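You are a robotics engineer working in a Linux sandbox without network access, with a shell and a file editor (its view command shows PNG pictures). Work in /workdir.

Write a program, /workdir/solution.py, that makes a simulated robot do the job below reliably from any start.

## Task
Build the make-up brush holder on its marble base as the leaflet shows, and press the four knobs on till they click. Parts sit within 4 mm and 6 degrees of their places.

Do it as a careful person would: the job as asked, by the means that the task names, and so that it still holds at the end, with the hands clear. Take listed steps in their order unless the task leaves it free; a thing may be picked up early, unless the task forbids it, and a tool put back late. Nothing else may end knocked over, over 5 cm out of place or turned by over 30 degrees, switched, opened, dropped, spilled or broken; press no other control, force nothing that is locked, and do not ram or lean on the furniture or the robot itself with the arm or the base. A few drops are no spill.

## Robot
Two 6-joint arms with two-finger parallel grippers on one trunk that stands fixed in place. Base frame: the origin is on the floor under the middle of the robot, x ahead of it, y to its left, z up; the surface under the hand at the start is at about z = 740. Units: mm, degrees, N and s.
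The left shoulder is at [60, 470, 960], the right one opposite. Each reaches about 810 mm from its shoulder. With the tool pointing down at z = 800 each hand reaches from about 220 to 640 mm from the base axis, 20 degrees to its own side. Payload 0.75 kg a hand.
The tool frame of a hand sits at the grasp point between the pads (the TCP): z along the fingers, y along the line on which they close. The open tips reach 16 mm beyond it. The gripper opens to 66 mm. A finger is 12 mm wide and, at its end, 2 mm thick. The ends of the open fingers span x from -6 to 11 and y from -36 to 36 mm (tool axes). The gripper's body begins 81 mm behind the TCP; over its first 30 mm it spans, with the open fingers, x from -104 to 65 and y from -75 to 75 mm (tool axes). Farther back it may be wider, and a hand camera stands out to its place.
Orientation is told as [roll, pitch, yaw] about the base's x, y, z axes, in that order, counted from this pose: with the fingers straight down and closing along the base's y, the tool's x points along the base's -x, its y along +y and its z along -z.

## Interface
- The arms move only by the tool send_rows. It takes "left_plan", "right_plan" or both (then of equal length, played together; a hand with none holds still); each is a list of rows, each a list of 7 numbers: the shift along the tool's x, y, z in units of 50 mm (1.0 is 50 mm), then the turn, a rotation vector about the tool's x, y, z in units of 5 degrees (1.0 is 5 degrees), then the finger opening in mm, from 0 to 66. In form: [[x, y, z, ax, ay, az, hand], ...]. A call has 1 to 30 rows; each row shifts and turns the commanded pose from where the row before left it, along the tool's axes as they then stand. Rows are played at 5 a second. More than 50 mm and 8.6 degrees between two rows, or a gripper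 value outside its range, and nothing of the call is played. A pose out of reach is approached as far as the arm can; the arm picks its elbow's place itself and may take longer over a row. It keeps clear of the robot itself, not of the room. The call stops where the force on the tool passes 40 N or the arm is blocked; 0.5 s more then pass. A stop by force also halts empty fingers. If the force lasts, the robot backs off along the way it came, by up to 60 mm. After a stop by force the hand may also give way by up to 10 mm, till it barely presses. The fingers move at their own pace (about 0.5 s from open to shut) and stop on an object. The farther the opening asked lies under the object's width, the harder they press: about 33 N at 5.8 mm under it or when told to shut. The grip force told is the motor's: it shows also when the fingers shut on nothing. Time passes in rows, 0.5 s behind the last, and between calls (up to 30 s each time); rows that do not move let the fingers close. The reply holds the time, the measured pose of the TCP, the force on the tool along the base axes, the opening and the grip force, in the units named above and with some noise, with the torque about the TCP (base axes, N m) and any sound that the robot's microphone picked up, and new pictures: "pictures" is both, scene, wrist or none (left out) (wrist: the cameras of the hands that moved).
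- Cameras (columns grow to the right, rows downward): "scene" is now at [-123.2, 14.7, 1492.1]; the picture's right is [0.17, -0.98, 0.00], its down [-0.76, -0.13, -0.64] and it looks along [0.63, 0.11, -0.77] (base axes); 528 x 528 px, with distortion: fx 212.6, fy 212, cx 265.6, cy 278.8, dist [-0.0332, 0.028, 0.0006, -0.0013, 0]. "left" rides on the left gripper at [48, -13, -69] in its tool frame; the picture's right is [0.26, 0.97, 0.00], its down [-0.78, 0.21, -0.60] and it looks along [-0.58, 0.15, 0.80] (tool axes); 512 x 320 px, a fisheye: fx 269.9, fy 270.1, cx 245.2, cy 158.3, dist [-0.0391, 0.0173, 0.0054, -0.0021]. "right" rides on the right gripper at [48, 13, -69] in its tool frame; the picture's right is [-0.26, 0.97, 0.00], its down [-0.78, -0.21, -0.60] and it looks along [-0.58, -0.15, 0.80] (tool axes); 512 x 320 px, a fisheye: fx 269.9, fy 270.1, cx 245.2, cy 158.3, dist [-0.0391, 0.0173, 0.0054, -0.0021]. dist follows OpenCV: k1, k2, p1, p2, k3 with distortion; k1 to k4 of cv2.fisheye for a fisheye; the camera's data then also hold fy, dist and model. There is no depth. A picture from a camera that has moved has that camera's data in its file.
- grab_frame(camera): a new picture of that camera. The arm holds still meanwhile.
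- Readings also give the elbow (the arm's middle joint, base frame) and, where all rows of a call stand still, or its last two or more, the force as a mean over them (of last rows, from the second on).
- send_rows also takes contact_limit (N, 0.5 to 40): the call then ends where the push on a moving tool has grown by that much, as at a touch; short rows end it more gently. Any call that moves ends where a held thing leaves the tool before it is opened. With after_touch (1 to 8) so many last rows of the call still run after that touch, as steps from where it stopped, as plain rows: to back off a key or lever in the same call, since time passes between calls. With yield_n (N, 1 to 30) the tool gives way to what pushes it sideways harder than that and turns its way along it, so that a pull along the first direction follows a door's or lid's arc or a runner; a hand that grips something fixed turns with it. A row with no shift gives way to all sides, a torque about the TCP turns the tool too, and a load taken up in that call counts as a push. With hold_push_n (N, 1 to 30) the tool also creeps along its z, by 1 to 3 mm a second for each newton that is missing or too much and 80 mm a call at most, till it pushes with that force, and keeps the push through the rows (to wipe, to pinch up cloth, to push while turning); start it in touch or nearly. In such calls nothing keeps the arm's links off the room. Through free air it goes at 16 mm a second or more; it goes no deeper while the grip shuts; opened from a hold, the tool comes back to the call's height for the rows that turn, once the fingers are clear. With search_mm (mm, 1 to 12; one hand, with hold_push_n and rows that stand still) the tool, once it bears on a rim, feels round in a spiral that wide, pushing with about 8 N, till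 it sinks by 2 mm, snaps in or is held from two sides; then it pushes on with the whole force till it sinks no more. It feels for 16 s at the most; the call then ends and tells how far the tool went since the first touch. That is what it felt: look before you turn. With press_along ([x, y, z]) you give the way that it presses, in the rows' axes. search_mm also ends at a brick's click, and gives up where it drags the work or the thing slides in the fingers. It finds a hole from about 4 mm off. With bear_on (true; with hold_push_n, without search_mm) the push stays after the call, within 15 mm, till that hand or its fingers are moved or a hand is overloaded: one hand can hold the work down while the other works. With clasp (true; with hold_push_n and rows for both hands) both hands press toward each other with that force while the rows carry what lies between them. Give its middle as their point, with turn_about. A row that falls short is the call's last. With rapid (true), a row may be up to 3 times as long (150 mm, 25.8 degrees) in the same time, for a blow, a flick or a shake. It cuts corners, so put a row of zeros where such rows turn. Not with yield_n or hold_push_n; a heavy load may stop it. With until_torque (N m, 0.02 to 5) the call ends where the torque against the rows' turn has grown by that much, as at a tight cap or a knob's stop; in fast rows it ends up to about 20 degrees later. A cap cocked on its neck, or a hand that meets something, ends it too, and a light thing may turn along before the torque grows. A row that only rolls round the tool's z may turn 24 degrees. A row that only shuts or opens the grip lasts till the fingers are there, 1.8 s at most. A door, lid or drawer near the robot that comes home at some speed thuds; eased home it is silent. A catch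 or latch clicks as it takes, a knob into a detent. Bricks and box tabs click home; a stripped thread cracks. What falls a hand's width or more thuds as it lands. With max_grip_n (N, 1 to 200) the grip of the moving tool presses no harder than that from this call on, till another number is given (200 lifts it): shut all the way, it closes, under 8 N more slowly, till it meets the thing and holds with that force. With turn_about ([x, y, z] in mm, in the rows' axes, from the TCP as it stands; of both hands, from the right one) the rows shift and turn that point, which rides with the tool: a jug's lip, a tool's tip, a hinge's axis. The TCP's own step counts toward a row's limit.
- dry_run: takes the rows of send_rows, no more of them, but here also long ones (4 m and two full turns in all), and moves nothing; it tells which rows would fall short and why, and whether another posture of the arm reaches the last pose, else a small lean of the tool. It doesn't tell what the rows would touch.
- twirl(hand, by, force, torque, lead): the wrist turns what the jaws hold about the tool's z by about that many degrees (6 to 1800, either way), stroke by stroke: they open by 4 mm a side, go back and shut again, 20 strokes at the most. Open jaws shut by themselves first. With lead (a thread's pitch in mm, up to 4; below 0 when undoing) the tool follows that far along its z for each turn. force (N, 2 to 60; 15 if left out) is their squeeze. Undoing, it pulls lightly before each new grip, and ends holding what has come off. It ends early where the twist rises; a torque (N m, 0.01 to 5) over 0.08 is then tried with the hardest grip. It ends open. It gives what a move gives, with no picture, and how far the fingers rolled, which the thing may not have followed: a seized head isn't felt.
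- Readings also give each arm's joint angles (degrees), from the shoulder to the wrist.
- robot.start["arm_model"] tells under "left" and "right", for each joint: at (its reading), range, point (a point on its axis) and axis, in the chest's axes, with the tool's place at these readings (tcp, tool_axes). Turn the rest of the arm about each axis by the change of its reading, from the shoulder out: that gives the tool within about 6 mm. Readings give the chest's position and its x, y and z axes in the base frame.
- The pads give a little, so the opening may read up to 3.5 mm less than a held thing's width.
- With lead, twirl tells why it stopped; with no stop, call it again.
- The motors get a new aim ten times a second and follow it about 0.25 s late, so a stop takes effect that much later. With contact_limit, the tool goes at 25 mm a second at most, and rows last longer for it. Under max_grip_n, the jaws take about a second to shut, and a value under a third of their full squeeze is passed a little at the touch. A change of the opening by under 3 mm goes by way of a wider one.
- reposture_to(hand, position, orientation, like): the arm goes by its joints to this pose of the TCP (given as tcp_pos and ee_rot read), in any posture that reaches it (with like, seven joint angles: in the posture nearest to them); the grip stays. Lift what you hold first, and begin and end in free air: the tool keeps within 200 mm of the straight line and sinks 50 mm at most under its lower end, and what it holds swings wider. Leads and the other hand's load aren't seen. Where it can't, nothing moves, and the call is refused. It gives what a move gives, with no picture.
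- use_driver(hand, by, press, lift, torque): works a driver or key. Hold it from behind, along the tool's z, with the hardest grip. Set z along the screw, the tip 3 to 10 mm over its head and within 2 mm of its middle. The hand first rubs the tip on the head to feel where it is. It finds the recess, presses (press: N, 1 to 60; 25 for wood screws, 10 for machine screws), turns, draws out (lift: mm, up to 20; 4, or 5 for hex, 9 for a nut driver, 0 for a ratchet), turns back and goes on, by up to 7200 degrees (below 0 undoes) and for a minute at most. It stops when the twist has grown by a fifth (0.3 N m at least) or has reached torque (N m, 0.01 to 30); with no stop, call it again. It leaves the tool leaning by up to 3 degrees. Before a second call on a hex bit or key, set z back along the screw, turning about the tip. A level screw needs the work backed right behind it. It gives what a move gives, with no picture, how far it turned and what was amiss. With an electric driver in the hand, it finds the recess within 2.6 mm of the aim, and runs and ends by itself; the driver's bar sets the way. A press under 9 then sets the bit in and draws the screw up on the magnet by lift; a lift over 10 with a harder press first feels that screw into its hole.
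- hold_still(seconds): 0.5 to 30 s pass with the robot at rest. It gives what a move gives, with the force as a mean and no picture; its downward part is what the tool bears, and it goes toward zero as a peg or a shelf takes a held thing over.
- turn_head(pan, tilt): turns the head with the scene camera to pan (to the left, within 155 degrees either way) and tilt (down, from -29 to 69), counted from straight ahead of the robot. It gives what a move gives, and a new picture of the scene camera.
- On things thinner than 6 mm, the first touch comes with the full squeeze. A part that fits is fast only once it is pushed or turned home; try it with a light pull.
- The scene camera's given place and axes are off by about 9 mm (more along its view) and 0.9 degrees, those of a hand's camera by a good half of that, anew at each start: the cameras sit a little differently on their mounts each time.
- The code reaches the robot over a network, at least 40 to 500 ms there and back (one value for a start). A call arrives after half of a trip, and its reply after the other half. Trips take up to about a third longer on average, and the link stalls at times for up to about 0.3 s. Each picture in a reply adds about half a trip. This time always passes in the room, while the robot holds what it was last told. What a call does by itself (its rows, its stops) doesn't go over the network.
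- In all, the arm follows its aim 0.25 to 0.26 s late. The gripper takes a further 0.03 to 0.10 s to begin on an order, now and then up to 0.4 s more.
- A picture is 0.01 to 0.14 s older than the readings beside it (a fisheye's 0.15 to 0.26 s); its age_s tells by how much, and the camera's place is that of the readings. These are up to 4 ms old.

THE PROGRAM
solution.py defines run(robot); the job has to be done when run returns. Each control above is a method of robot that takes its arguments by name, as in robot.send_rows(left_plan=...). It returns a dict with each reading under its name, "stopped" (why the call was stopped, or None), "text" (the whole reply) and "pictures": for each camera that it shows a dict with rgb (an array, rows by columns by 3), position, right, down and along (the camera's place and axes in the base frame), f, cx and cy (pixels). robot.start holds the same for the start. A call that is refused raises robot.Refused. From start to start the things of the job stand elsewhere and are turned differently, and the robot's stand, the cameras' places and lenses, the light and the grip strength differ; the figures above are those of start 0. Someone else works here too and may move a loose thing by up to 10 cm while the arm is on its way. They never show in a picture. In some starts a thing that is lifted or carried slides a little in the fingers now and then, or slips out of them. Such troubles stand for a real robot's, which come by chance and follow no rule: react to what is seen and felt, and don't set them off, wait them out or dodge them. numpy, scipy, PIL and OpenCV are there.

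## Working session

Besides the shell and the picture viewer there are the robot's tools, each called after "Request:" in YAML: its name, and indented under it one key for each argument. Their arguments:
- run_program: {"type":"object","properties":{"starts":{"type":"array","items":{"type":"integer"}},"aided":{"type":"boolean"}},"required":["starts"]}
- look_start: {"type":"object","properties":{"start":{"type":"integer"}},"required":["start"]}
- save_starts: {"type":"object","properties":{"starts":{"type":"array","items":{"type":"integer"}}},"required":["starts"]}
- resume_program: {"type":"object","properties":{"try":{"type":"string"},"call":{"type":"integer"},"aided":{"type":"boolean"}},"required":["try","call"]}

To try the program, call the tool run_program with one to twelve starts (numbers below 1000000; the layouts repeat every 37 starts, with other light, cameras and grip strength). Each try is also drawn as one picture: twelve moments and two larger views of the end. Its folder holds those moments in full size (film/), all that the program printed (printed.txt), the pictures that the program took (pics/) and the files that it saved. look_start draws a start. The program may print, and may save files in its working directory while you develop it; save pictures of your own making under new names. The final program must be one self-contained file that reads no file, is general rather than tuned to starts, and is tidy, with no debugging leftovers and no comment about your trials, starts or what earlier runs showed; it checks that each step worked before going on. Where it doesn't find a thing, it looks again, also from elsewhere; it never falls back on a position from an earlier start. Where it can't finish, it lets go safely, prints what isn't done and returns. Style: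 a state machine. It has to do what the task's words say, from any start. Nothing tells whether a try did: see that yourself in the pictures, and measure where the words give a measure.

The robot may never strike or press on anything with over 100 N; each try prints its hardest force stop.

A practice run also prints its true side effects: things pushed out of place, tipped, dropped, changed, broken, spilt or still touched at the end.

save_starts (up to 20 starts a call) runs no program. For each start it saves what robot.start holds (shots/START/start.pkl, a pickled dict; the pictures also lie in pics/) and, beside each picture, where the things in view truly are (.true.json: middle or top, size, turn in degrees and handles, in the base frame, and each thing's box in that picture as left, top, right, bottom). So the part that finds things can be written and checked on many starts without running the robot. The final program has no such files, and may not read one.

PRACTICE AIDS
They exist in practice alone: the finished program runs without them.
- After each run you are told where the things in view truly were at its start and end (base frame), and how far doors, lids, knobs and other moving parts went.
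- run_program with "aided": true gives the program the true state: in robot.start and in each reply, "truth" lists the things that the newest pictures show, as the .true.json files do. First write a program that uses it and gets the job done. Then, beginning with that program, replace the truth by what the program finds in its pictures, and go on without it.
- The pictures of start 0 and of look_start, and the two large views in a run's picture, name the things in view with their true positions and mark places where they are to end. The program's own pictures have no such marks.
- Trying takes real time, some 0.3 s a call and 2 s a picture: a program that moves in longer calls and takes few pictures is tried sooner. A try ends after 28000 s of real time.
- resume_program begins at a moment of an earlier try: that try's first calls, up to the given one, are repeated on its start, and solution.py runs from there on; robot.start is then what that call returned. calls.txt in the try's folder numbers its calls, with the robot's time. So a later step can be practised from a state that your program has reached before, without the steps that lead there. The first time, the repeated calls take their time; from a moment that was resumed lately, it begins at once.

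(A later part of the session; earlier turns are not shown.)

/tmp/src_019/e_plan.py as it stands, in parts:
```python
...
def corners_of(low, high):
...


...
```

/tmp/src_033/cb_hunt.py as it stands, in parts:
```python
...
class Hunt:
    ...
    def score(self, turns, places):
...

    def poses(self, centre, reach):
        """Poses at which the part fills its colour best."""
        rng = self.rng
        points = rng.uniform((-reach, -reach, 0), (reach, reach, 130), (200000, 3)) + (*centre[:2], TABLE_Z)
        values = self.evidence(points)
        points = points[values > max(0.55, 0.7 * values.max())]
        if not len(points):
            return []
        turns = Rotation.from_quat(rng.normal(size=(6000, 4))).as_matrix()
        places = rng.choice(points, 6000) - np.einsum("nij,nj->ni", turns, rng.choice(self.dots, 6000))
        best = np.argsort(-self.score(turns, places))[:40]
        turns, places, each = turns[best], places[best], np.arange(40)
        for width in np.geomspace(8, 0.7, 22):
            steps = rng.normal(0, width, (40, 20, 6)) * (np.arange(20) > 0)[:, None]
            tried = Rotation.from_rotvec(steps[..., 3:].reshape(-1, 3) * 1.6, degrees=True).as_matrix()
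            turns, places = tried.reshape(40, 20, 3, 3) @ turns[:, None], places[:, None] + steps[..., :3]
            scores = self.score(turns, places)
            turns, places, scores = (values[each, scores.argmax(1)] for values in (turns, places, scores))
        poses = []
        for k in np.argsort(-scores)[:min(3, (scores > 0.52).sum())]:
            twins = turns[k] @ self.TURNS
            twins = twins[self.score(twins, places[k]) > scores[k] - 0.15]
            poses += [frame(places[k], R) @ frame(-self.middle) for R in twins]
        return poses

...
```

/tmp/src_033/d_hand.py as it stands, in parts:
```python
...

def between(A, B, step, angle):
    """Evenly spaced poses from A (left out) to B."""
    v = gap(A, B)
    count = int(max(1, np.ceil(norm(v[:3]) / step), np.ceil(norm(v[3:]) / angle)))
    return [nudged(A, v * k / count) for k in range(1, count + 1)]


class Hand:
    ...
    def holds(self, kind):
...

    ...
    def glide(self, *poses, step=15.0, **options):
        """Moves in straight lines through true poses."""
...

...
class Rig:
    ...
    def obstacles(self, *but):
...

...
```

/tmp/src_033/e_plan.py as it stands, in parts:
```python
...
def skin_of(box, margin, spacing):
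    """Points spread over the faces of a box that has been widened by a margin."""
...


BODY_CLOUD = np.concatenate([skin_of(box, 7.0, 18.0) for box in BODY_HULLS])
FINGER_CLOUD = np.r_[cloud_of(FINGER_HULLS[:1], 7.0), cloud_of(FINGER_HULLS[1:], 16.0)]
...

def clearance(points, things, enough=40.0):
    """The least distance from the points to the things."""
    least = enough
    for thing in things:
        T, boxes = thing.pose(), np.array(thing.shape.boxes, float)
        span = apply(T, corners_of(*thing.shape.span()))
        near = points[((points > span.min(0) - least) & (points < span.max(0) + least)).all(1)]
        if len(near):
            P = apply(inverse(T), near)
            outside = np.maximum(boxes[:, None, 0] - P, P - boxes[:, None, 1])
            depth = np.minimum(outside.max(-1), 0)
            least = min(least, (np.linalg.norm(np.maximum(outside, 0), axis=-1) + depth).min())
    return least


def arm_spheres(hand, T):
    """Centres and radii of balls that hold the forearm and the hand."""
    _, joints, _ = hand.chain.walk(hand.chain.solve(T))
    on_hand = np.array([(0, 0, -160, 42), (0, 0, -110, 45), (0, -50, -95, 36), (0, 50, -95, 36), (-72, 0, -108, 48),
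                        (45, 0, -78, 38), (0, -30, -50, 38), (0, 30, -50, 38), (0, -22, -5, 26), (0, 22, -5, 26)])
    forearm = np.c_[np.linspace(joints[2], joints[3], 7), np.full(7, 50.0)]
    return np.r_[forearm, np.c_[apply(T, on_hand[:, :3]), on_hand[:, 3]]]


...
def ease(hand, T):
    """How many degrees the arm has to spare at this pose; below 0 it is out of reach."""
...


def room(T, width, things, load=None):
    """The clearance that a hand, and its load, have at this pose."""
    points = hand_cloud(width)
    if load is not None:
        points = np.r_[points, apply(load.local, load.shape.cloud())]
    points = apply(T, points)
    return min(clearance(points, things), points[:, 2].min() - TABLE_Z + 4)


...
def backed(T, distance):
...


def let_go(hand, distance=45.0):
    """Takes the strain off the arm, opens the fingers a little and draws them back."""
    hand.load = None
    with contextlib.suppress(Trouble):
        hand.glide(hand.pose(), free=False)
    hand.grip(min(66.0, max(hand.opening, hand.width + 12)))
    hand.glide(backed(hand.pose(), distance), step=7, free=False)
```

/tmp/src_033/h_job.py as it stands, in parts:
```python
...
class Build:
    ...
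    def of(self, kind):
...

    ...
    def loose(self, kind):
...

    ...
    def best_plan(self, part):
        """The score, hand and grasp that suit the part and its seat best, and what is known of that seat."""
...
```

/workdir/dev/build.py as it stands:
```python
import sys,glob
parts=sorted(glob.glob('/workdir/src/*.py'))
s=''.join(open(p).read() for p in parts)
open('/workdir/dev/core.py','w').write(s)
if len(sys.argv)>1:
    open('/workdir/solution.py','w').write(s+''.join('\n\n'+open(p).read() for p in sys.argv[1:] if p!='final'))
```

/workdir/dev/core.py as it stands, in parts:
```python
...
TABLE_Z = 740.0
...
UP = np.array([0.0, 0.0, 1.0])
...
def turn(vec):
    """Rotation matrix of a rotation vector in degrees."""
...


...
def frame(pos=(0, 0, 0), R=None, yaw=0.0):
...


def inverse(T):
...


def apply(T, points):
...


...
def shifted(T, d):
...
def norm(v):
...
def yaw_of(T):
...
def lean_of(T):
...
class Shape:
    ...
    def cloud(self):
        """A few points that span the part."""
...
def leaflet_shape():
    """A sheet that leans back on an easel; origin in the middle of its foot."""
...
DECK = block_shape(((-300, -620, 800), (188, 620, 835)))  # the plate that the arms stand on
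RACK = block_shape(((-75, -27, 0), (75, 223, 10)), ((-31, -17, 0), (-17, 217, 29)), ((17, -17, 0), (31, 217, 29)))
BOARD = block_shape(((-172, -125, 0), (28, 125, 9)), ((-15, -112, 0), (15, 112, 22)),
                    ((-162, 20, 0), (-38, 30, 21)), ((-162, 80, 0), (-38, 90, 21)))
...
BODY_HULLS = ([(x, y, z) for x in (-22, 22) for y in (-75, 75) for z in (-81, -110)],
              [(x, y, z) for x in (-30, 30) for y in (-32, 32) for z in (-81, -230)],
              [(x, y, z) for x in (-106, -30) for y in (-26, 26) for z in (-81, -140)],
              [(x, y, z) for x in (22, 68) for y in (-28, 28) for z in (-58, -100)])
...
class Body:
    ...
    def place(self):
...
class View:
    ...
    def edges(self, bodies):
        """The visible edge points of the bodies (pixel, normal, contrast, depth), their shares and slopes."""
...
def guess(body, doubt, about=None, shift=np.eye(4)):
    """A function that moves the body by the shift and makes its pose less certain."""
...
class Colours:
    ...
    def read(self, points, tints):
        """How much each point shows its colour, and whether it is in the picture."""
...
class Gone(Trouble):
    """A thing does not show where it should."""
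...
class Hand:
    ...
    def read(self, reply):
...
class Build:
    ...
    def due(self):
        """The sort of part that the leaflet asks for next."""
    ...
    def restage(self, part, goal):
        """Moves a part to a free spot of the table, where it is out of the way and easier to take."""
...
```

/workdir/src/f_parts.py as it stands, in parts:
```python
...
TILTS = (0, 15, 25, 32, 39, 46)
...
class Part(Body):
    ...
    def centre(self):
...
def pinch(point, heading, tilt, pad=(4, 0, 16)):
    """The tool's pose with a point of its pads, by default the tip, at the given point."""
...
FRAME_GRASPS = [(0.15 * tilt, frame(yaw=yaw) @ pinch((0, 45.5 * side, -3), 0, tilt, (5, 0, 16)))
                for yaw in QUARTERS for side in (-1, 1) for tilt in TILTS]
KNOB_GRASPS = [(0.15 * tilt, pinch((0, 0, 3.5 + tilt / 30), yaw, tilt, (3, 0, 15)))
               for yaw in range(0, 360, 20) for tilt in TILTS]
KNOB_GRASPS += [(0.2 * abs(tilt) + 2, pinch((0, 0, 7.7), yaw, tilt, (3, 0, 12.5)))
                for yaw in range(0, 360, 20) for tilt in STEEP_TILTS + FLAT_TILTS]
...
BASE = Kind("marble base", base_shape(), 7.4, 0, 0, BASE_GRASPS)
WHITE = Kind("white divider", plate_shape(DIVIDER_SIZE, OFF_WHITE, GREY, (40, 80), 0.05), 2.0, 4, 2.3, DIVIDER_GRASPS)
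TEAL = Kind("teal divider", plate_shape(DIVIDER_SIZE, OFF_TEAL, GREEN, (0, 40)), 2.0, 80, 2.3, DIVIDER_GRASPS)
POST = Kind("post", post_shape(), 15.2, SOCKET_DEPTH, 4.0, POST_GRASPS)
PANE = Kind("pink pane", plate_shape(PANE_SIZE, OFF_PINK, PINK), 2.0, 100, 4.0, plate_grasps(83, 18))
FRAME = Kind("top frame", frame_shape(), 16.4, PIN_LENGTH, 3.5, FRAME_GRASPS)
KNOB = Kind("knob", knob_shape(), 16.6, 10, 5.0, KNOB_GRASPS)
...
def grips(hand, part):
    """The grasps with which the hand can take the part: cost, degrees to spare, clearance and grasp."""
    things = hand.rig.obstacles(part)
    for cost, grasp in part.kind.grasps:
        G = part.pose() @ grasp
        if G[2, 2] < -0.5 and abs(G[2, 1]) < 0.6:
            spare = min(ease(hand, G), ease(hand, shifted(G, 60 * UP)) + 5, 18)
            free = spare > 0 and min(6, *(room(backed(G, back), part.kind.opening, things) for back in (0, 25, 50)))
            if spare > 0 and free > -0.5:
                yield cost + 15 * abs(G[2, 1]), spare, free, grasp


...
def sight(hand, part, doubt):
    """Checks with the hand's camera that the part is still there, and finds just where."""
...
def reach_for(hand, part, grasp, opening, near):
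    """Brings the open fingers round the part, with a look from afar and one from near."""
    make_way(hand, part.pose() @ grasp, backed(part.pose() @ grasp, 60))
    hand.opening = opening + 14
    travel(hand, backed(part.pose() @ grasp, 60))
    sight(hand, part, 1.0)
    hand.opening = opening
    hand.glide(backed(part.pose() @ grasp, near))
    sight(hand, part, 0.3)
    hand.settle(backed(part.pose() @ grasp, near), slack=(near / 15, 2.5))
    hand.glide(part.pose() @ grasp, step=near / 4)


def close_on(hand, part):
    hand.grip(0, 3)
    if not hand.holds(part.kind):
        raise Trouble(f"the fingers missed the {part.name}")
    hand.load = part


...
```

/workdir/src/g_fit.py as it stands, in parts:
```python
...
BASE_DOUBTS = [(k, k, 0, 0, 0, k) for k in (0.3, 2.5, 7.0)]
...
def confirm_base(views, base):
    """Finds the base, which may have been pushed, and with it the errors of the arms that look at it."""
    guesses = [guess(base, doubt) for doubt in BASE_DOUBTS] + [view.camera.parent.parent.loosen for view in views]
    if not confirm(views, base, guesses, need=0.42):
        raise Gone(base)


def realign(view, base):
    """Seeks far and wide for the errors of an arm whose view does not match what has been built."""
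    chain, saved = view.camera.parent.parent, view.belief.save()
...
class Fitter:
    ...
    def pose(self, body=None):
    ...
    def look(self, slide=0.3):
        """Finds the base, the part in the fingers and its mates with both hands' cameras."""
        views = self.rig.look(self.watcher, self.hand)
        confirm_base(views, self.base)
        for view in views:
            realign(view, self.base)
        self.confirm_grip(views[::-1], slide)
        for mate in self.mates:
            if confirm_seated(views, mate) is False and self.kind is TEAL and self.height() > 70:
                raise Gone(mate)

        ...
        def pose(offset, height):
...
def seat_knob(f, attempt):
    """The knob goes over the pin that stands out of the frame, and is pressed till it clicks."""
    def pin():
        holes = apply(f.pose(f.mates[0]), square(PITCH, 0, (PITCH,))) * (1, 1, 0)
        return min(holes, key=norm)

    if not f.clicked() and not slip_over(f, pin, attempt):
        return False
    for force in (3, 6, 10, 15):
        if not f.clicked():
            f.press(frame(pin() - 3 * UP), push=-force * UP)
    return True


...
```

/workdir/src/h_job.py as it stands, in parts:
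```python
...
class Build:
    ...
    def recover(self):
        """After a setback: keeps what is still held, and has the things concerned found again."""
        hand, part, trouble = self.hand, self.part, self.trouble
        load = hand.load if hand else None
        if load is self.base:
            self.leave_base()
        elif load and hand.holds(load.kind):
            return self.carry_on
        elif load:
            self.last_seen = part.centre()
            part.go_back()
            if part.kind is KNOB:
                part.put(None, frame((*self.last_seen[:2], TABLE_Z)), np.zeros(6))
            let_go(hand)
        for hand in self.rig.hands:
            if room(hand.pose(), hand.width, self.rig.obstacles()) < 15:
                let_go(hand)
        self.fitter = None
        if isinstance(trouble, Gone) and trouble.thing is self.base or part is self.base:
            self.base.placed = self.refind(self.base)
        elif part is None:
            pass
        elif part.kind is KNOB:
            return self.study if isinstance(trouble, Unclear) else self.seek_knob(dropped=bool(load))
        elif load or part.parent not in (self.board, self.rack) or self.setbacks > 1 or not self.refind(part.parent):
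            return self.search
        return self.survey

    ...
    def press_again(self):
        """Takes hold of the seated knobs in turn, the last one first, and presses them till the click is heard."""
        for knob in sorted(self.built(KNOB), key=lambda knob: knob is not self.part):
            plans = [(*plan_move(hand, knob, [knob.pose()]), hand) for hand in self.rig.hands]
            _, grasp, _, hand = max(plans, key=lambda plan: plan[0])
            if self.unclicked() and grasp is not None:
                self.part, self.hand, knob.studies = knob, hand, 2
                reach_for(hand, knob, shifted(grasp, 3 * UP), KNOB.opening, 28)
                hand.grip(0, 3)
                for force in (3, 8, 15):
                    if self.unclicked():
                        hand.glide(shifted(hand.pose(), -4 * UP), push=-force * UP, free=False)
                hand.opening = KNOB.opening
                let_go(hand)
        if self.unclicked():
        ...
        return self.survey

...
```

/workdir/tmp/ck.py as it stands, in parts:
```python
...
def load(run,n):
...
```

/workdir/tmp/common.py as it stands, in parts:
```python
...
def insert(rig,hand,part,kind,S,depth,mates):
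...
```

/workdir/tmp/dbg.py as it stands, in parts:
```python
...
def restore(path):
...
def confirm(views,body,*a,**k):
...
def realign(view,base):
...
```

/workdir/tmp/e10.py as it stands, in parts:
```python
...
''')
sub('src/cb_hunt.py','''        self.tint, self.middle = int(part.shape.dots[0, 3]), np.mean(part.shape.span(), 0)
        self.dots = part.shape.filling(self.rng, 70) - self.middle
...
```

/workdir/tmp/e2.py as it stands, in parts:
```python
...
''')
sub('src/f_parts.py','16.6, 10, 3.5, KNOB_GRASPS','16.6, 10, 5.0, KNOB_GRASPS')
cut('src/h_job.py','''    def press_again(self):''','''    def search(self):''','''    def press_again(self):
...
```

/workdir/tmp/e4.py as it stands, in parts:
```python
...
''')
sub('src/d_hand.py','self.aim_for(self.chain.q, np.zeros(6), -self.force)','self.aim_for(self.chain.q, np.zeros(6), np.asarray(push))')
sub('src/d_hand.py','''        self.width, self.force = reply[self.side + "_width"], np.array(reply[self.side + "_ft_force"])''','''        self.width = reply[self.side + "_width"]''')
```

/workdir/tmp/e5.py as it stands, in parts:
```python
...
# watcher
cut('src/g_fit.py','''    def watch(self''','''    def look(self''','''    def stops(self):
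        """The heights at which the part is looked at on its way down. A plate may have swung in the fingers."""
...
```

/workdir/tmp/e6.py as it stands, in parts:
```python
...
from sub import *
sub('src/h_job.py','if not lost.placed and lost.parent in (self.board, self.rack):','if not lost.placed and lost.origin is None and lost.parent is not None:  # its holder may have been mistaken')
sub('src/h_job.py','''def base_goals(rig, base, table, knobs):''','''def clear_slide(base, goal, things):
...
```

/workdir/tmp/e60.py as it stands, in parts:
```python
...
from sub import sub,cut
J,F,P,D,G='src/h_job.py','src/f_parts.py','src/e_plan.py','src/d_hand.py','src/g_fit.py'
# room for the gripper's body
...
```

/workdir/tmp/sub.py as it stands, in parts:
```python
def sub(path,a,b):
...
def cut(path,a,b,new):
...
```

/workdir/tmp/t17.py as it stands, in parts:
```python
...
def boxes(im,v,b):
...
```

View /workdir/tmp/m.jpg

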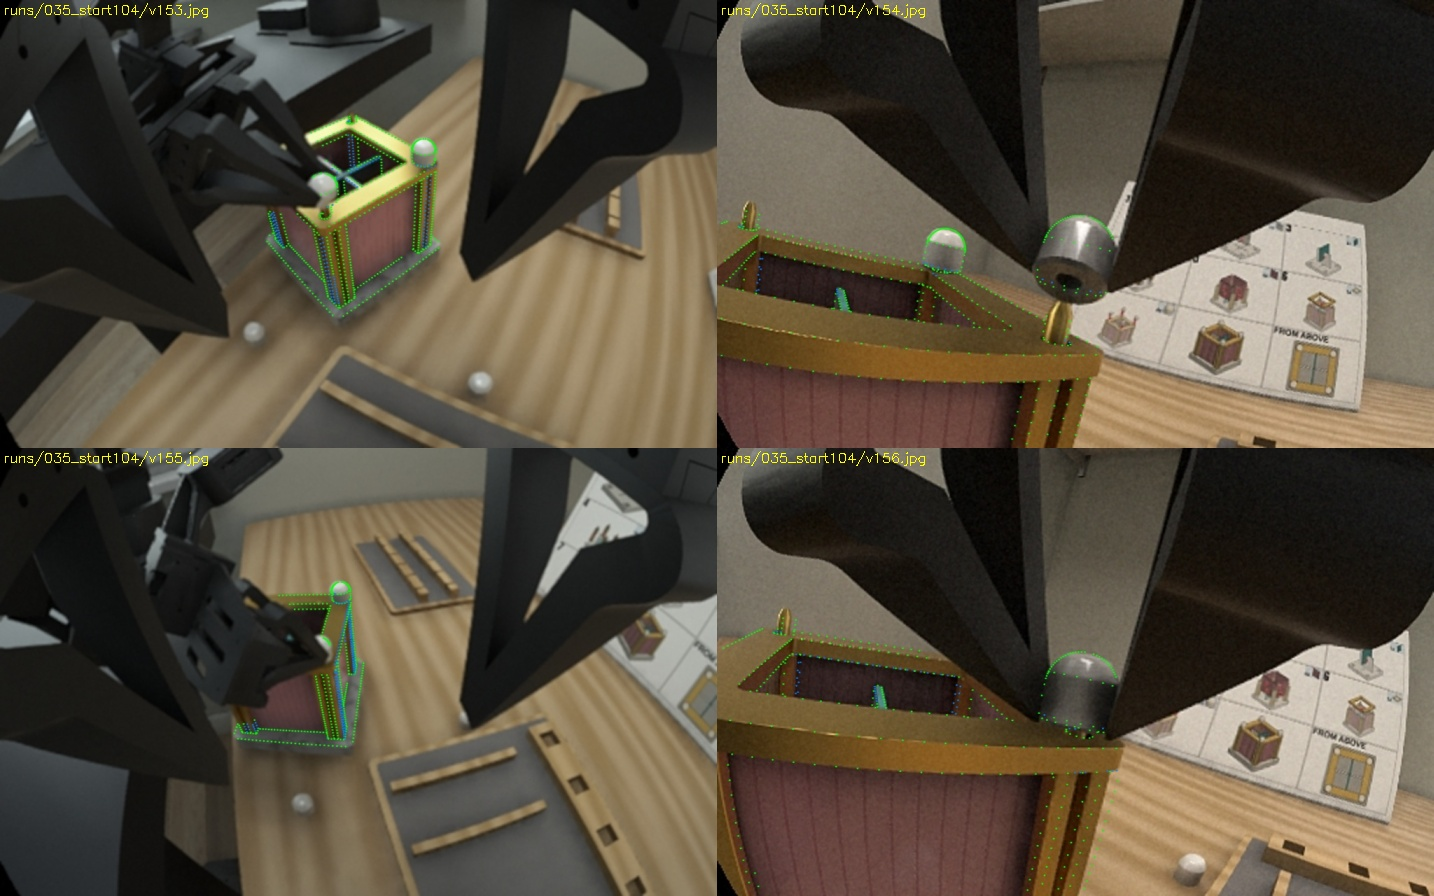

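```bash
cd /workdir; cp -r src /tmp/src_035; python - <<'E'
import sys;sys.path.insert(0,'tmp')
from sub import *
cut('src/e_plan.py','def clearance(','def arm_spheres(','''def distance_to(boxes, points):
    """The least distance from points to boxes; inside them it is below 0."""
    outside = np.maximum(boxes[:, None, 0] - points, points - boxes[:, None, 1])
    return (np.linalg.norm(np.maximum(outside, 0), axis=-1) + np.minimum(outside.max(-1), 0)).min()


def clearance(points, things, enough=40.0):
    """The least distance from the points to the things."""
    least = enough
    for thing in things:
        T = thing.pose()
        span = apply(T, corners_of(*thing.shape.span()))
        near = points[((points > span.min(0) - least) & (points < span.max(0) + least)).all(1)]
        if len(near):
            least = min(least, distance_to(np.array(thing.shape.boxes, float), apply(inverse(T), near)))
    return least


@functools.cache
def surface(shape):
    return np.concatenate([skin_of(box, 0.0, 11.0) for box in shape.boxes])


def body_gap(T, things):
    """The clearance of the gripper's body from the small things, which could pass between the points of its cloud."""
    near = [thing for thing in things if len(surface(thing.shape)) < 400 and norm(thing.place() - T[:3, 3]) < 280]
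    points = [apply(inverse(T) @ thing.pose(), surface(thing.shape)) for thing in near]
    return distance_to(BODY_BOXES, np.concatenate(points)) - 5 if near else np.inf


''')
sub('src/e_plan.py','BODY_CLOUD = np.concatenate([skin_of(box, 7.0, 18.0) for box in BODY_HULLS])','''BODY_BOXES = np.array([(np.min(hull, 0), np.max(hull, 0)) for hull in BODY_HULLS], float)
BODY_CLOUD = np.concatenate([skin_of(box, 7.0, 18.0) for box in BODY_BOXES])''')
sub('src/e_plan.py','return min(clearance(points, things), points','return min(clearance(points, things), body_gap(T, things), points')
sub('src/e_plan.py','''    """Takes the strain off the arm, opens the fingers a little and draws them back."""''','''    """Takes the strain off the arm, opens the fingers a little and draws them back, or up if the arm is stretched."""''')
sub('src/e_plan.py','''    hand.glide(backed(hand.pose(), distance), step=7, free=False)''','''    ends = backed(hand.pose(), distance), shifted(hand.pose(), distance * UP)
    hand.glide(max(ends, key=lambda T: min(ease(hand, T), 0)), step=7, free=False)''')
sub('src/g_fit.py','for force in (3, 6, 10, 15):','for force in (3, 6, 9):')
sub('src/h_job.py','for force in (3, 8, 15):','for force in (3, 7, 11):')
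sub('src/f_parts.py','pinch((0, 0, 7.7), yaw','pinch((0, 0, 8.4), yaw')
sub('src/d_hand.py','''def between(''','''class Awkward(Trouble):
    """A part, now seen from near, cannot be taken in the way that was planned."""


def between(''')
sub('src/f_parts.py','''    things = hand.rig.obstacles(part)
    for cost, grasp in part.kind.grasps:
        G = part.pose() @ grasp
        if G[2, 2] < -0.5 and abs(G[2, 1]) < 0.6:
            spare = min(ease(hand, G), ease(hand, shifted(G, 60 * UP)) + 5, 18)
''','''    things, reserve = hand.rig.obstacles(part), 7 * (lean_of(part.pose()) > 45)  # its heading is less sure if it lies
    for cost, grasp in part.kind.grasps:
        G = part.pose() @ grasp
        if G[2, 2] < -0.5 and abs(G[2, 1]) < (0.8 if part.kind is FRAME else 0.6):
            spare = min(ease(hand, G) - reserve, ease(hand, shifted(G, 60 * UP)) + 5, 18)
''')
sub('src/f_parts.py','''    sight(hand, part, 1.0)
''','''    sight(hand, part, 1.0)
    if ease(hand, part.pose() @ grasp) < -3:
        raise Awkward(f"the {part.name} is out of reach")
''')
sub('src/f_parts.py','''    if not hand.holds(part.kind):
        raise''','''    if not hand.holds(part.kind) or part.kind is KNOB and hand.width < KNOB.width - 0.9:  # held by its dome
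        raise''')
sub('src/f_parts.py','''for side in (-1, 1) for tilt in TILTS]
''','''for side in (-1, 1) for tilt in TILTS]
FRAME_GRASPS += [(0.15 * abs(tilt) + 20, frame(yaw=yaw) @ pinch((x, 45.5 * side, 3), 0, tilt, (3, 0, 9)))
                 for yaw in QUARTERS for side in (-1, 1) for x in (-18, 0, 18) for tilt in (-46, -32, 32, 46, 53)]
''')
sub('src/h_job.py','''        elif part is None:
            pass''','''        elif part is None or isinstance(trouble, Awkward):
            pass''')
sub('src/cb_hunt.py','''            twins = twins[self.score(twins, places[k]) > scores[k] - 0.15]
''','''            twins = twins[self.score(twins, places[k]) > scores[k] - 0.15]
            twins = twins[twins[:, 2, 2] >= 0] if self.part.kind is FRAME else twins  # its two faces are alike
''')
E
python --version; python dev/build.py tmp/dbg.py; cat > tmp/t94.py <<'E'
from ck import *
import time
print([(k.name,len(surface(k.shape))) for k in (BASE,WHITE,TEAL,POST,PANE,FRAME,KNOB)],len(surface(RACK)),len(surface(BOARD)),len(surface(DECK)),len(surface(leaflet_shape())))
def show(b,p):
    t=time.time();sc,p,h,g,*_=b.best_plan(p)
    if g is None:print(p.name,p.centre(),'NO PLAN',[len(list(grips(h,p))) for h in b.rig.hands]);return
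    G=p.pose()@g;print(p.name,p.centre(),h.side,'score %.1f'%sc,'tool z',G[:3,2].round(2).tolist(),'x_z %.2f y_z %.2f'%(G[2,0],G[2,1]),'g x_z %.2f'%g[2,0],'ease %.0f'%ease(h,G),'%.1fs'%(time.time()-t))
b=load('035_start96',492);p=b.of(FRAME)[0];p.local=p.local@frame((0,0,6),turn([180,0,0]));show(b,p)
b=load('035_start30',632);[show(b,p) for p in b.loose(KNOB)]
b=load('035_start104',470);[show(b,p) for p in b.loose(KNOB)]
b=load('035_start104',525);[show(b,p) for p in b.loose(KNOB)]
b=load('035_start67',476);[show(b,p) for p in b.loose(KNOB)]
b=load('035_start67',590);[show(b,p) for p in b.loose(KNOB)]
b=load('035_start58',476);[show(b,p) for p in b.loose(KNOB)]
E
cd tmp; python t94.py
```

```text
Python 3.13.15
[('marble base', 332), ('white divider', 200), ('teal divider', 200), ('post', 94), ('pink pane', 162), ('top frame', 228), ('knob', 30)] 1188 1388 11436 18682
ck_0492.pkl search
top frame [395.3  33.6 803.7] left score -23.4 tool z [-0.38, -0.1, -0.92] x_z 0.32 y_z -0.23 g x_z -0.80 ease 14 0.1s
ck_0632.pkl fetch
knob [518.7  47.9 749.1] left score -12.9 tool z [0.11, -0.65, -0.75] x_z -0.57 y_z 0.34 g x_z 0.80 ease 15 0.2s
ck_0470.pkl fetch
knob [303.1 -18.6 748. ] right score 8.2 tool z [-0.11, 0.62, -0.78] x_z -0.63 y_z 0.00 g x_z -0.63 ease 18 1.0s
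knob [519.   47.2 749.7] left score -12.9 tool z [0.14, -0.56, -0.81] x_z 0.47 y_z -0.34 g x_z -0.87 ease 15 0.2s
knob [475.   33.7 748. ] left score 8.3 tool z [0.07, -0.42, -0.91] x_z -0.42 y_z 0.00 g x_z -0.42 ease 16 0.6s
ck_0525.pkl fetch
knob [303.1 -18.6 748. ] right score 8.2 tool z [-0.11, 0.62, -0.78] x_z -0.63 y_z 0.00 g x_z -0.63 ease 18 1.1s
knob [475.   33.7 748. ] left score 8.9 tool z [0.13, -0.22, -0.97] x_z -0.26 y_z 0.00 g x_z -0.26 ease 13 0.6s
ck_0476.pkl fetch
knob [300.5 -20.8 748. ] right score 8.4 tool z [-0.09, 0.52, -0.85] x_z -0.53 y_z 0.00 g x_z -0.53 ease 17 1.1s
knob [472.3  32.1 748. ] left score 7.3 tool z [0.2, -0.17, -0.97] x_z -0.26 y_z 0.00 g x_z -0.26 ease 14 0.6s
knob [518.8  46.8 749.9] left score -12.2 tool z [0.14, -0.65, -0.75] x_z -0.57 y_z 0.34 g x_z 0.80 ease 15 0.2s
ck_0590.pkl fetch
knob [454.9 131.3 749.2] left score -11.7 tool z [-0.0, 0.0, -1.0] x_z -0.00 y_z 0.00 g x_z 1.00 ease 20 0.3s
ck_0465.pkl recover
knob [ 350.6 -260.8  748. ] right score 6.8 tool z [-0.41, 0.34, -0.85] x_z -0.53 y_z 0.00 g x_z -0.53 ease 24 0.7s
knob [ 346.3 -345.6  748. ] right score 6.8 tool z [0.09, -0.52, -0.85] x_z -0.53 y_z 0.00 g x_z -0.53 ease 22 0.7s
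knob [ 528.2 -145.2  749.4] NO PLAN [0, 22]
```

```bash
cd /workdir; show(){ awk -v lo=$2 -v hi=$3 '/^\[[0-9]+ /{n=substr($1,2)+0} n>=lo&&n<=hi' runs/$1/log.txt | cut -c1-${4:-150}; }; show 035_start63 463 492 330; echo; show 035_start67 615 622 330; cat runs/035_*/log.txt | grep -o "all [lr].[0-9.]*/[0-9]*" | awk -F'[:!/]' '$3>=12{printf "%.1f\n",$2}' | sort | uniq -c; cat runs/03[235]_*/log.txt | grep -o "marbl #[0-9].\{0,80\}" | head -30
```

```text
[464 754s] == check
       v145 marbl #2 l:0.48/15 r!0.00/0 l:0.59/15 r!0.00/0; knob  l:0.58/9 r:0.71/9;
   left at [ 1.2 -2.5  1.4 -0.  -0.  -0. ]
[466 758s] == survey
[466 758s] == place_base
[466 758s] == fetch
[466 758s] pick knob right [ 428.3 -242.3  749. ] lean 0 tilt 15
       v147 knob  r:0.76/7; knob  r:0.78/9;
[477 775s] == carry
       v149 marbl  l:0.51/19 r!0.29/3 l:0.51/19 r!0.23/3 l:0.51/19 r!0.30/3; marbl  l:0.45/88 l:0.41/93 l:0.41/88 l:0.45/87 l:0.45/87 l:0.41/93;
[480 781s] REALIGN l moved [-3.5  0.7  0.1] 0.36
       v150 all r:0.63/75; knob  r:0.51/7 l:0.45/4 r:0.52/7 l:0.45/4 r:0.54/7 l:0.47/4; top  l:0.54/31 r:0.62/32;
[480 781s] look [-1.7  1.  14.6  0.7  1.8 -0.2] [0.5 0.5 0.4] [ 0.3 -0.4  0.6  0.1 -0.3  0. ]
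[480 781s] == seat knob 0
[482 785s] hover [-0.3 -0.6 13.1 -0.1 -0.   0. ]
       v151 marbl  l:0.50/19 r:0.44/3 l:0.52/19 r:0.46/3 l:0.52/19 r!0.00/1; all l:0.49/86; all r:0.63/75; knob  r:0.48/7 l!0.27/3 r:0.49/7 l!0.26/3 r:0.49/7 l!0.27/3; top  l:0.56/30 r:0.61/32;
[483 786s] look [-1.   0.1 12.9 -0.1  0.1  0.1] [0.5 0.4 0.4] [-0.2 -0.   0.5  0.  -0.1  0. ]
[484 788s] hover [-0.   0.  13.3 -0.1  0.  -0.1]
[485 790s] press [-1.3  0.6  2.7  0.1  0.2 -0.1]
[486 791s] HEARD snap STOP None
[486 791s] press [ 1.2 -0.9  1.7 -0.1 -0.4  0. ]
       v153 marbl  l:0.48/19 r:0.44/3 l:0.52/19 r!0.00/2 l:0.51/19 r!0.00/2; all l:0.45/76; all r:0.62/64; knob  r:0.47/7 l:0.50/3 r:0.46/7 l:0.49/3 r:0.47/7 l:0.49/3; top  l:0.50/22 r:0.59/25;
[487 792s] look [ 1.1 -0.5  1.7 -0.2 -0.3  0. ] [0.4 0.4 0.4] [ 0.5 -0.2  0.5  0.1 -0.2 -0.2]
[487 792s] == release knob 1
[490 798s] == check
       v155 marbl  l:0.55/19 r:0.44/3; knob  l:0.62/8 r:0.73/9;
   left at [-0.  -0.3  1.4 -0.   0.  -0. ]
[492 801s] == survey
[492 801s] == place_base
[492 801s] == fetch
[492 801s] pick knob right [ 333.  -130.9  740. ] lean 0 tilt 15
       v157 knob  r:0.71/8 r:0.43/11 r!0.35/12 r:0.41/11 r!0.21/9 r!0.16/9; knob  r:0.63/8 r!0.33/14 r!0.30/15 r!0.35/10 r!0.32/9 r!0.22/9;

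[615 1083s] HEARD snap STOP None
[615 1083s] == carry
       v188 marbl  r:0.71/12 l:0.66/5; marbl  r:0.56/94;
[616 1084s] REALIGN r moved [ 1.2 -1.1 -0. ] 0.56
       v189 all l:0.63/87; knob  l:0.74/7 r:0.53/7; top  r:0.63/28 l:0.65/32;
[616 1084s] look [-1.7 -0.8  1.7  0.8  1.4 -1. ] [0.3 0.2 0.2] [-1.   1.2  1.1 -0.3  0.1  0.1]
[616 1084s] == seat knob 1
       v190 marbl  r:0.78/10 l:0.62/5; all r:0.60/92; all l:0.66/87; knob  l:0.74/7 r:0.68/7; top  r:0.62/28 l:0.65/32;
[617 1086s] look [-1.7 -0.8  1.7  0.8  1.3 -1.1] [0.3 0.2 0.2] [-1.2  1.4  1.1 -0.2  0.1  0.1]
[617 1086s] == release knob 2
[620 1092s] == check
       v192 marbl  r:0.77/10 l:0.75/8; knob  r:0.84/8 l:0.65/9;
   left at [-0.8  0.4  1.4  0.   0.   0. ]
[622 1094s] == survey
[622 1094s] == place_base
[622 1094s] == fetch
[622 1094s] == finish
      2 0.4
     81 0.5
    482 0.6
    492 0.7
    157 0.8
     60 0.9
marbl #3 r!0.00/0 l!0.29/5 r!0.00/0 l!0.39/5 r!0.00/0 l:0.54/5; knob  l:0.76/6 r!0.00/0;
marbl #3 r!0.00/1 l!0.33/5 r!0.00/1 l!0.34/5 r!0.00/1 l:0.75/5; knob  l:0.80/6 r!0.00/0;
marbl #3 r!0.00/2 l!0.10/6 r!0.00/2 l!0.19/5 r!0.00/2 l:0.56/5; knob  l:0.80/6 r!0.00/0;
marbl #5 l:0.76/18 r!0.28/9 l:0.76/18 r!0.28/9 l:0.76/18 r!0.28/9; top  l:0.76/53 r!0.10
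marbl #4 r!0.15/18 l!0.00/0 r!0.19/18 l!0.00/0 r!0.20/18 l!0.00/0; knob  l:0.38/7 r!0.00
marbl #4 r!0.37/53 l:0.89/53 r:0.91/50 l!0.12/43 r:0.91/50 l!0.12/43; white  l:0.68/11 r
marbl #2 r!0.30/50 l:0.85/40 r:0.85/50 l:0.86/40; teal  l:0.63/11 r:0.80/12; white  r:0.
marbl #5 r:0.82/18 l!0.37/11 r:0.83/18 l!0.37/11 r:0.83/18 l!0.37/11; pink  r!0.00/0 l:0
marbl #4 l!0.37/18 r:0.48/7 l!0.38/18 r:0.51/7 l:0.59/18 r!0.05/3; top  r:0.70/26 l:0.76
marbl #2 l!0.45/23 l:0.91/23; marbl  l:0.87/19;
marbl #2 r!0.42/18 l!0.00/0 r:0.42/18 l!0.00/0 r:0.42/18 l!0.00/0; all r:0.61/63; all l:
marbl #5 r:0.62/19 l!0.32/11 r:0.63/19 l!0.32/11 r:0.63/19 l!0.32/11; pink  r!0.00/1 l:0
marbl #4 l!0.14/19 r!0.30/9 l!0.40/18 r!0.29/9 l!0.39/18 r!0.33/9; all l:0.52/102; all r
marbl #2 l:0.48/15 r!0.00/0 l:0.59/15 r!0.00/0; knob  l:0.58/9 r:0.71/9;
```

```bash
cd /workdir; python - <<'E'
import sys;sys.path.insert(0,'tmp')
from sub import *
sub('src/g_fit.py','''    guesses = [guess(base, doubt) for doubt in BASE_DOUBTS] + [view.camera.parent.parent.loosen for view in views]
    if not confirm(views, base, guesses, need=0.42):
        raise Gone(base)
''','''    guesses = [guess(base, doubt) for doubt in BASE_DOUBTS]
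    guesses += [view.camera.parent.parent.loosen for view in views if view.edges([base])[1].sum() > 13]
    if not confirm(views, base, guesses, need=0.42):
        raise Gone(base)
    for view in views:
        realign(view, base)
''')
sub('src/g_fit.py','''        for view in views:
            realign(view, self.base)
''','')
sub('src/e_plan.py','''    """The clearance of the gripper's body from the small things, which could pass between the points of its cloud."""
    near = [thing for thing in things if len(surface(thing.shape)) < 400 and norm(thing.place() - T[:3, 3]) < 280]
''','''    """The clearance of the gripper's body from the parts, which could pass between the points of its cloud."""
    near = [thing for thing in things if isinstance(thing, Part) and norm(thing.place() - T[:3, 3]) < 280]
''')
sub('src/e_plan.py','''    return min(clearance(points, things), body_gap(T, things), points[:, 2].min() - TABLE_Z + 4)''','''    height = points[:, 2].min() - TABLE_Z
    return min(clearance(points, things), body_gap(T, things), height + 4, 2.5 * height + 1)''')
E
python dev/build.py tmp/dbg.py; cd tmp; python t94.py | tail -n +2 | cut -c1-150; cat > t95.py <<'E'
from ck import *
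import time,re
for d in sorted(glob.glob('/workdir/runs/'+sys.argv[1]+'_start*')):
    o=[];t=time.time()
    picks={int(m.group(1)):m.group(2) for m in re.finditer(r'\[(\d+) \d+s\] pick (.*)',open(d+'/log.txt').read())}
    for f in sorted(glob.glob(d+'/ck_*.pkl')):
        n=int(f[-8:-4])
        if n not in picks:continue
        b,name=S.restore(f)
        if name!='fetch':continue
        kind=b.due()
        parts=b.loose(kind)
        if kind is KNOB:pl=min(map(b.best_plan,parts),key=lambda p:p[0])
        else:pl=next((p for p in map(b.best_plan,parts) if p[3] is not None),(-99,None,None,None))
        o.append(kind.name.split()[-1][:2]+('NONE@%d'%n if pl[3] is None else '%.0f'%pl[0]))
    print(d[-12:],*o,'%.0fs'%(time.time()-t),flush=True)
E
python t95.py 033 > a.txt & python t95.py 035 > b.txt; wait; cat a.txt b.txt
```

```text
ck_0492.pkl search
top frame [395.3  33.6 803.7] left score -23.4 tool z [-0.38, -0.1, -0.92] x_z 0.32 y_z -0.23 g x_z -0.80 ease 14 0.0s
ck_0632.pkl fetch
knob [518.7  47.9 749.1] left score -19.7 tool z [0.25, -0.33, -0.91] x_z 0.24 y_z -0.34 g x_z -0.97 ease 16 0.2s
ck_0470.pkl fetch
knob [303.1 -18.6 748. ] left score 7.3 tool z [0.24, 0.09, -0.97] x_z -0.26 y_z 0.00 g x_z -0.26 ease 15 1.2s
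knob [519.   47.2 749.7] left score -16.6 tool z [0.14, -0.56, -0.81] x_z 0.47 y_z -0.34 g x_z -0.87 ease 15 0.2s
knob [475.   33.7 748. ] left score 7.9 tool z [0.13, -0.22, -0.97] x_z -0.26 y_z 0.00 g x_z -0.26 ease 13 0.7s
ck_0525.pkl fetch
knob [303.1 -18.6 748. ] right score 6.9 tool z [-0.26, 0.46, -0.85] x_z -0.53 y_z 0.00 g x_z -0.53 ease 26 1.3s
knob [475.   33.7 748. ] left score 8.9 tool z [0.13, -0.22, -0.97] x_z -0.26 y_z 0.00 g x_z -0.26 ease 13 0.7s
ck_0476.pkl fetch
knob [300.5 -20.8 748. ] left score 8.4 tool z [0.0, 0.0, -1.0] x_z 0.00 y_z 0.00 g x_z 0.00 ease 14 1.3s
knob [472.3  32.1 748. ] left score 7.3 tool z [0.2, -0.17, -0.97] x_z -0.26 y_z 0.00 g x_z -0.26 ease 14 0.7s
knob [518.8  46.8 749.9] left score -16.2 tool z [0.18, -0.55, -0.81] x_z 0.47 y_z -0.34 g x_z -0.87 ease 15 0.2s
ck_0590.pkl fetch
knob [454.9 131.3 749.2] left score -11.7 tool z [-0.0, 0.0, -1.0] x_z -0.00 y_z 0.00 g x_z 1.00 ease 20 0.3s
ck_0465.pkl recover
knob [ 350.6 -260.8  748. ] right score 6.8 tool z [-0.41, 0.34, -0.85] x_z -0.53 y_z 0.00 g x_z -0.53 ease 24 0.7s
knob [ 346.3 -345.6  748. ] right score 6.8 tool z [0.09, -0.52, -0.85] x_z -0.53 y_z 0.00 g x_z -0.53 ease 22 0.7s
knob [ 528.2 -145.2  749.4] NO PLAN [0, 19]
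033_start182 di16 di14 po15 po11 po5 po-4 pa16 pa16 pa16 pa16 fr15 knNONE@439 knNONE@461 kn2 knNONE@496 kn11 kn12 kn13 25s
033_start186 di16 di14 po9 po9 po16 po16 pa15 pa16 pa16 pa15 fr10 kn-2 kn5 kn5 kn6 kn11 12s
033_start190 di16 di15 po8 po14 po15 po18 pa15 pa16 pa16 pa15 fr14 kn-9 kn6 kn6 kn11 6s
033_start193 di16 di15 po9 po12 po16 po17 pa16 pa16 pa16 pa16 fr12 kn6 kn7 kn9 kn12 kn12 9s
033_start196 di16 di15 po9 po14 po15 po18 pa15 pa16 pa16 pa15 fr15 kn-0 kn11 kn11 kn11 kn11 kn-4 10s
033_start197 di16 di14 po8 po14 po15 po16 pa13 pa13 pa16 pa16 fr14 kn-4 kn-8 kn3 kn10 kn10 kn14 11s
033_start198 di16 di14 po9 po11 po16 po16 pa15 pa16 pa16 pa15 fr10 kn4 kn4 kn8 kn11 kn3 7s
033_start200 di16 di14 po9 po14 po15 po18 pa14 pa16 pa16 pa15 fr14 kn2 kn3 kn10 kn14 6s
033_start201 di16 di14 po9 po3 po4 po12 pa15 pa16 pa16 pa16 fr12 kn-2 kn-1 kn-3 kn11 kn13 13s
033_start202 di16 di15 po11 po2 po14 po18 pa15 pa16 pa16 pa15 fr14 kn4 kn8 kn11 kn13 8s
033_start203 di16 di14 po9 po14 po15 po18 pa13 pa16 pa16 pa15 fr15 kn5 kn9 kn12 kn13 kn14 kn14 10s
033_start204 di16 di15 po11 po15 po15 po18 pa15 pa16 pa16 pa15 fr15 kn7 kn9 kn7 kn14 kn14 10s
035_start104 di16 di14 po8 po11 po16 po16 pa16 pa16 pa16 pa16 fr11 kn6 kn6 kn7 kn-17 kn7 kn8 kn9 16s
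/035_start22 di16 di15 po8 po15 po15 po18 pa15 pa16 pa16 pa15 fr15 kn2 kn3 kn12 kn13 9s
/035_start30 di16 di14 po8 po11 po16 po16 pa16 pa16 pa16 pa16 fr11 kn6 kn6 kn8 kn10 kn7 kn-20 kn7 knNONE@657 kn7 kn-23 14s
/035_start57 di16 di14 po10 po12 po16 po16 pa13 pa16 pa16 pa15 fr12 kn1 kn3 kn8 kn11 kn11 15s
/035_start58 di16 di15 po8 po14 po15 po18 pa15 pa16 pa16 pa15 fr15 kn4 kn7 knNONE@477 knNONE@496 kn7 kn7 kn12 12s
/035_start59 di16 di15 po8 po15 po15 po18 pa15 pa16 pa16 pa15 fr15 kn-1 kn0 kn12 kn14 8s
/035_start60 di16 di14 po10 po11 po16 po16 pa15 pa16 pa16 pa15 fr11 kn4 kn1 kn7 kn-0 kn7 kn11 kn11 13s
/035_start61 di16 di15 po11 po12 po16 po16 pa9 pa16 pa16 pa15 fr12 kn0 kn5 kn5 kn5 kn6 6s
/035_start62 di16 di14 po11 po14 po16 po18 pa16 pa16 pa16 pa16 fr14 kn2 kn4 kn10 kn10 kn11 12s
/035_start63 di16 di14 po8 po13 po15 po15 pa12 pa16 pa16 pa16 fr14 kn8 kn10 kn12 kn14 8s
/035_start67 di16 di14 po8 po10 po16 po16 pa16 pa16 pa16 pa16 fr11 kn5 kn5 kn6 kn-16 kn8 kn10 kn14 kn-12 16s
/035_start96 di16 di15 po8 po15 po15 po18 pa15 pa16 pa16 pa15 fr15 1s
```

```bash
cd /workdir; python - <<'E'
import sys;sys.path.insert(0,'tmp')
from sub import *
sub('src/e_plan.py','height + 4, 2.5 * height + 1)','height + 4, 1.5 * height + 2.5)')
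E
python dev/build.py tmp/dbg.py; cd tmp; cat > t96.py <<'E'
from ck import *
import time
def fake_pick(h,p,g):
    G=p.pose()@g;print('    restage pick',h.side,'z',G[:3,2].round(2).tolist(),'y_z %.2f'%G[2,1],'g x_z %.2f'%g[2,0],'ease %.0f'%ease(h,G));h.load=p
def fake_down(h,T):print('    to',T[:3,3],'lean',round(lean_of(T)));h.load=None
S.pick=fake_pick;S.set_down=fake_down
for run,n in (('033_start182',439),('033_start182',461),('033_start182',496),('035_start30',632),('035_start30',657),('035_start30',734),('035_start58',477),('035_start58',496)):
    b=load(run,n)
    pl=min(map(b.best_plan,b.loose(KNOB)),key=lambda p:p[0]);p=pl[1]
    print('  ',p.centre(),'lean',round(lean_of(p.pose())),'base',b.base.place(),round(yaw_of(b.base.pose())),'score',pl[0],[len(list(grips(h,p))) for h in b.rig.hands])
    t=time.time()
    try:b.restage(p,b.base.pose())
    except Trouble as e:print('   ',e)
    print('    %.0fs'%(time.time()-t))
E
python t96.py; grep -a "pick knob\|restage" ../runs/033_start182/log.txt ../runs/035_start58/log.txt | cut -c1-140
```

```text
ck_0439.pkl fetch
   [ 516.8 -270.1  748. ] lean 0 base [279.5 202.3 756.8] -104 score -inf [0, 93]
    restage pick right z [0.04, -0.25, -0.97] y_z 0.00 g x_z -0.26 ease 20
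    to [246.  -8. 740.] lean 0
    3s
ck_0461.pkl fetch
   [ 567.9 -195.2  748. ] lean 0 base [279.6 202.5 756.7] -104 score -inf [0, 63]
    restage pick right z [0.24, 0.09, -0.97] y_z 0.00 g x_z -0.26 ease 18
    to [262. -56. 740.] lean 0
    3s
ck_0496.pkl fetch
   [ 293.2 -149.8  749.5] lean 90 base [279.7 202.7 756.6] -104 score -inf [0, 20]
    restage pick right z [0.2, -0.17, -0.97] y_z 0.00 g x_z 0.97 ease 33
    to [ 238.  -104.   748.8] lean 90
    1s
ck_0632.pkl fetch
   [518.7  47.9 749.1] lean 90 base [316.7  95.8 757. ] 167 score -15.460242181243935 [7, 0]
    restage pick left z [0.33, -0.09, -0.94] y_z -0.34 g x_z -1.00 ease 11
    to [262.  -32.  748.8] lean 90
    1s
ck_0657.pkl fetch
   [518.2  48.2 748.8] lean 90 base [316.7  95.9 757. ] 167 score -15.828017562610395 [6, 0]
    restage pick left z [0.33, -0.09, -0.94] y_z -0.34 g x_z -1.00 ease 11
    to [262.  -32.  748.8] lean 90
    1s
ck_0734.pkl fetch
   [517.7  47.6 748.9] lean 90 base [316.   96.  756.9] 167 score -16.048447323621122 [7, 0]
    restage pick left z [0.33, -0.1, -0.94] y_z -0.34 g x_z -1.00 ease 12
    to [262.  -32.  748.8] lean 90
    1s
ck_0477.pkl fetch
   [ 528.6 -143.5  748.6] lean 90 base [280.4  79.7 756.9] 16 score -inf [0, 19]
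    restage pick right z [0.49, -0.1, -0.87] y_z 0.00 g x_z -0.87 ease 20
    to [438.   64.  748.8] lean 90
    21s
ck_0496.pkl fetch
   [ 212.  -104.9  748.8] lean 90 base [280.4  79.7 756.9] 16 score -inf [0, 3]
    restage pick right z [-0.43, 0.25, -0.87] y_z 0.00 g x_z -0.00 ease 34
    to [ 258.  -126.9  748.8] lean 90
    6s
../runs/033_start182/log.txt:[34 44s] pick knob left [386.  224.4 740. ] lean 0 tilt 0
../runs/033_start182/log.txt:[53 72s] restage knob [519.4 375.4 740. ] 0
../runs/033_start182/log.txt:[439 702s] pick knob right [ 516.8 -270.1  740. ] lean 0 tilt 15
../runs/033_start182/log.txt:[461 751s] restage knob [247.3  -6.5 740. ] 0
../runs/033_start182/log.txt:[461 751s] pick knob right [ 567.9 -195.2  740. ] lean 0 tilt 15
../runs/033_start182/log.txt:[480 790s] restage knob [261.7 -55.8 740. ] 0
../runs/033_start182/log.txt:[480 790s] pick knob left [ 293.5 -148.2  740. ] lean 0 tilt 32
../runs/033_start182/log.txt:[496 828s] pick knob left [ 299.3 -155.1  749.5] lean 90 tilt 60
../runs/033_start182/log.txt:[532 898s] pick knob left [261.7 -55.8 740. ] lean 0 tilt 15
../runs/033_start182/log.txt:[560 951s] pick knob left [247.3  -6.5 740. ] lean 0 tilt 15
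../runs/033_start182/log.txt:[589 1002s] pick knob left [519.4 375.4 740. ] lean 0 tilt 0
../runs/035_start58/log.txt:[427 721s] pick knob left [550.7  39.5 740. ] lean 0 tilt 32
../runs/035_start58/log.txt:[462 778s] pick knob right [ 532.1 -146.8  740. ] lean 0 tilt 32
../runs/035_start58/log.txt:[477 813s] pick knob right [ 520.8 -141.9  748.6] lean 90 tilt 75
../runs/035_start58/log.txt:[496 855s] restage knob [ 208.  -111.8  748.8] 90
../runs/035_start58/log.txt:[496 855s] pick knob left [ 208.  -111.8  748.8] lean 90 tilt 53
../runs/035_start58/log.txt:[535 929s] pick knob right [ 350.6 -260.8  740. ] lean 0 tilt 32
../runs/035_start58/log.txt:[543 949s] pick knob right [ 350.  -277.5  740. ] lean 0 tilt 32
../runs/035_start58/log.txt:[569 996s] pick knob right [ 347.5 -342.7  740. ] lean 0 tilt 15
```

```bash
cd /workdir; ls runs/035_start96/ck_04[78]*; echo "RESUME='/workdir/runs/035_start96/ck_0481.pkl'" > tmp/x_res.py; python dev/build.py tmp/dbg.py tmp/x_res.py; sed -n 479,483p runs/035_start96/calls.txt
```

```text
runs/035_start96/ck_0476.pkl
runs/035_start96/ck_0478.pkl
runs/035_start96/ck_0481.pkl
479 759.4 s send_rows
480 760.7 s send_rows
481 762.7 s send_rows
482 762.9 s dry_run
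483 766.7 s send_rows
```

Request:
resume_program:
  try: "035_start96"
  call: 481

```text
start 96: the program ran to its end; ended at 1013 s after 155 calls; force stops 0; side effects: none; picture: runs/036_start96/film.png
truly, at the start (base frame, mm): marble base middle [489.0, 58.0, 748.0], turned -75.0 degrees; pink pane middle [410.0, 406.0, 795.0], turned 3.0 degrees; pink pane middle [412.0, 366.0, 795.0], turned 3.0 degrees; pink pane middle [414.0, 326.0, 795.0], turned 3.0 degrees; pink pane middle [416.0, 286.0, 795.0], turned 3.0 degrees; white divider middle [418.0, 246.0, 793.0], turned 3.0 degrees; teal divider middle [421.0, 206.0, 793.0], turned 3.0 degrees; grooved post middle [535.0, -81.0, 808.0], turned -90.0 degrees; grooved post middle [535.0, -137.0, 808.0], turned -90.0 degrees; grooved post middle [535.0, -193.0, 808.0], turned -90.0 degrees; grooved post middle [535.0, -249.0, 808.0], turned -90.0 degrees; top frame middle [435.0, -110.0, 764.0], turned -90.0 degrees; pearl knob middle [705.0, -287.0, 749.0], turned 21.0 degrees; pearl knob middle [373.0, 41.0, 749.0], turned 16.0 degrees; pearl knob middle [303.0, 4.0, 749.0], turned -133.0 degrees; pearl knob middle [670.0, -199.0, 749.0], turned -73.0 degrees
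truly, at the end (base frame, mm): marble base middle [326.0, 45.0, 748.0], turned -73.0 degrees; pink pane middle [313.0, 88.0, 799.0], turned 17.0 degrees; pink pane middle [284.0, 32.0, 799.0], turned -72.0 degrees; pink pane middle [368.0, 59.0, 799.0], turned -73.0 degrees; pink pane middle [339.0, 3.0, 799.0], turned 17.0 degrees; white divider middle [326.0, 45.0, 793.0], turned -73.0 degrees; teal divider middle [326.0, 45.0, 793.0], turned -163.0 degrees; grooved post middle [355.0, 100.0, 801.0], turned 17.0 degrees; grooved post middle [270.0, 74.0, 801.0], turned 17.0 degrees; grooved post middle [381.0, 16.0, 801.0], turned -73.0 degrees; grooved post middle [297.0, -10.0, 801.0], turned -73.0 degrees; top frame middle [325.0, 44.0, 844.0], turned -73.0 degrees; pearl knob middle [355.0, 100.0, 856.0], turned 58.0 degrees; pearl knob middle [381.0, 16.0, 856.0], turned -28.0 degrees; pearl knob middle [297.0, -10.0, 856.0], turned 43.0 degrees; pearl knob middle [270.0, 74.0, 856.0], turned -16.0 degrees
The holder is built.
```

```bash
cd /workdir; python tmp/s.py 036 | cut -c1-400; python tmp/lint.py | tail -5; python dev/build.py tmp/dbg.py; cp -r src /tmp/src_037
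```

```text
036_start96 search hunt F1 K1 K1 K1 K1 END 1013s
```

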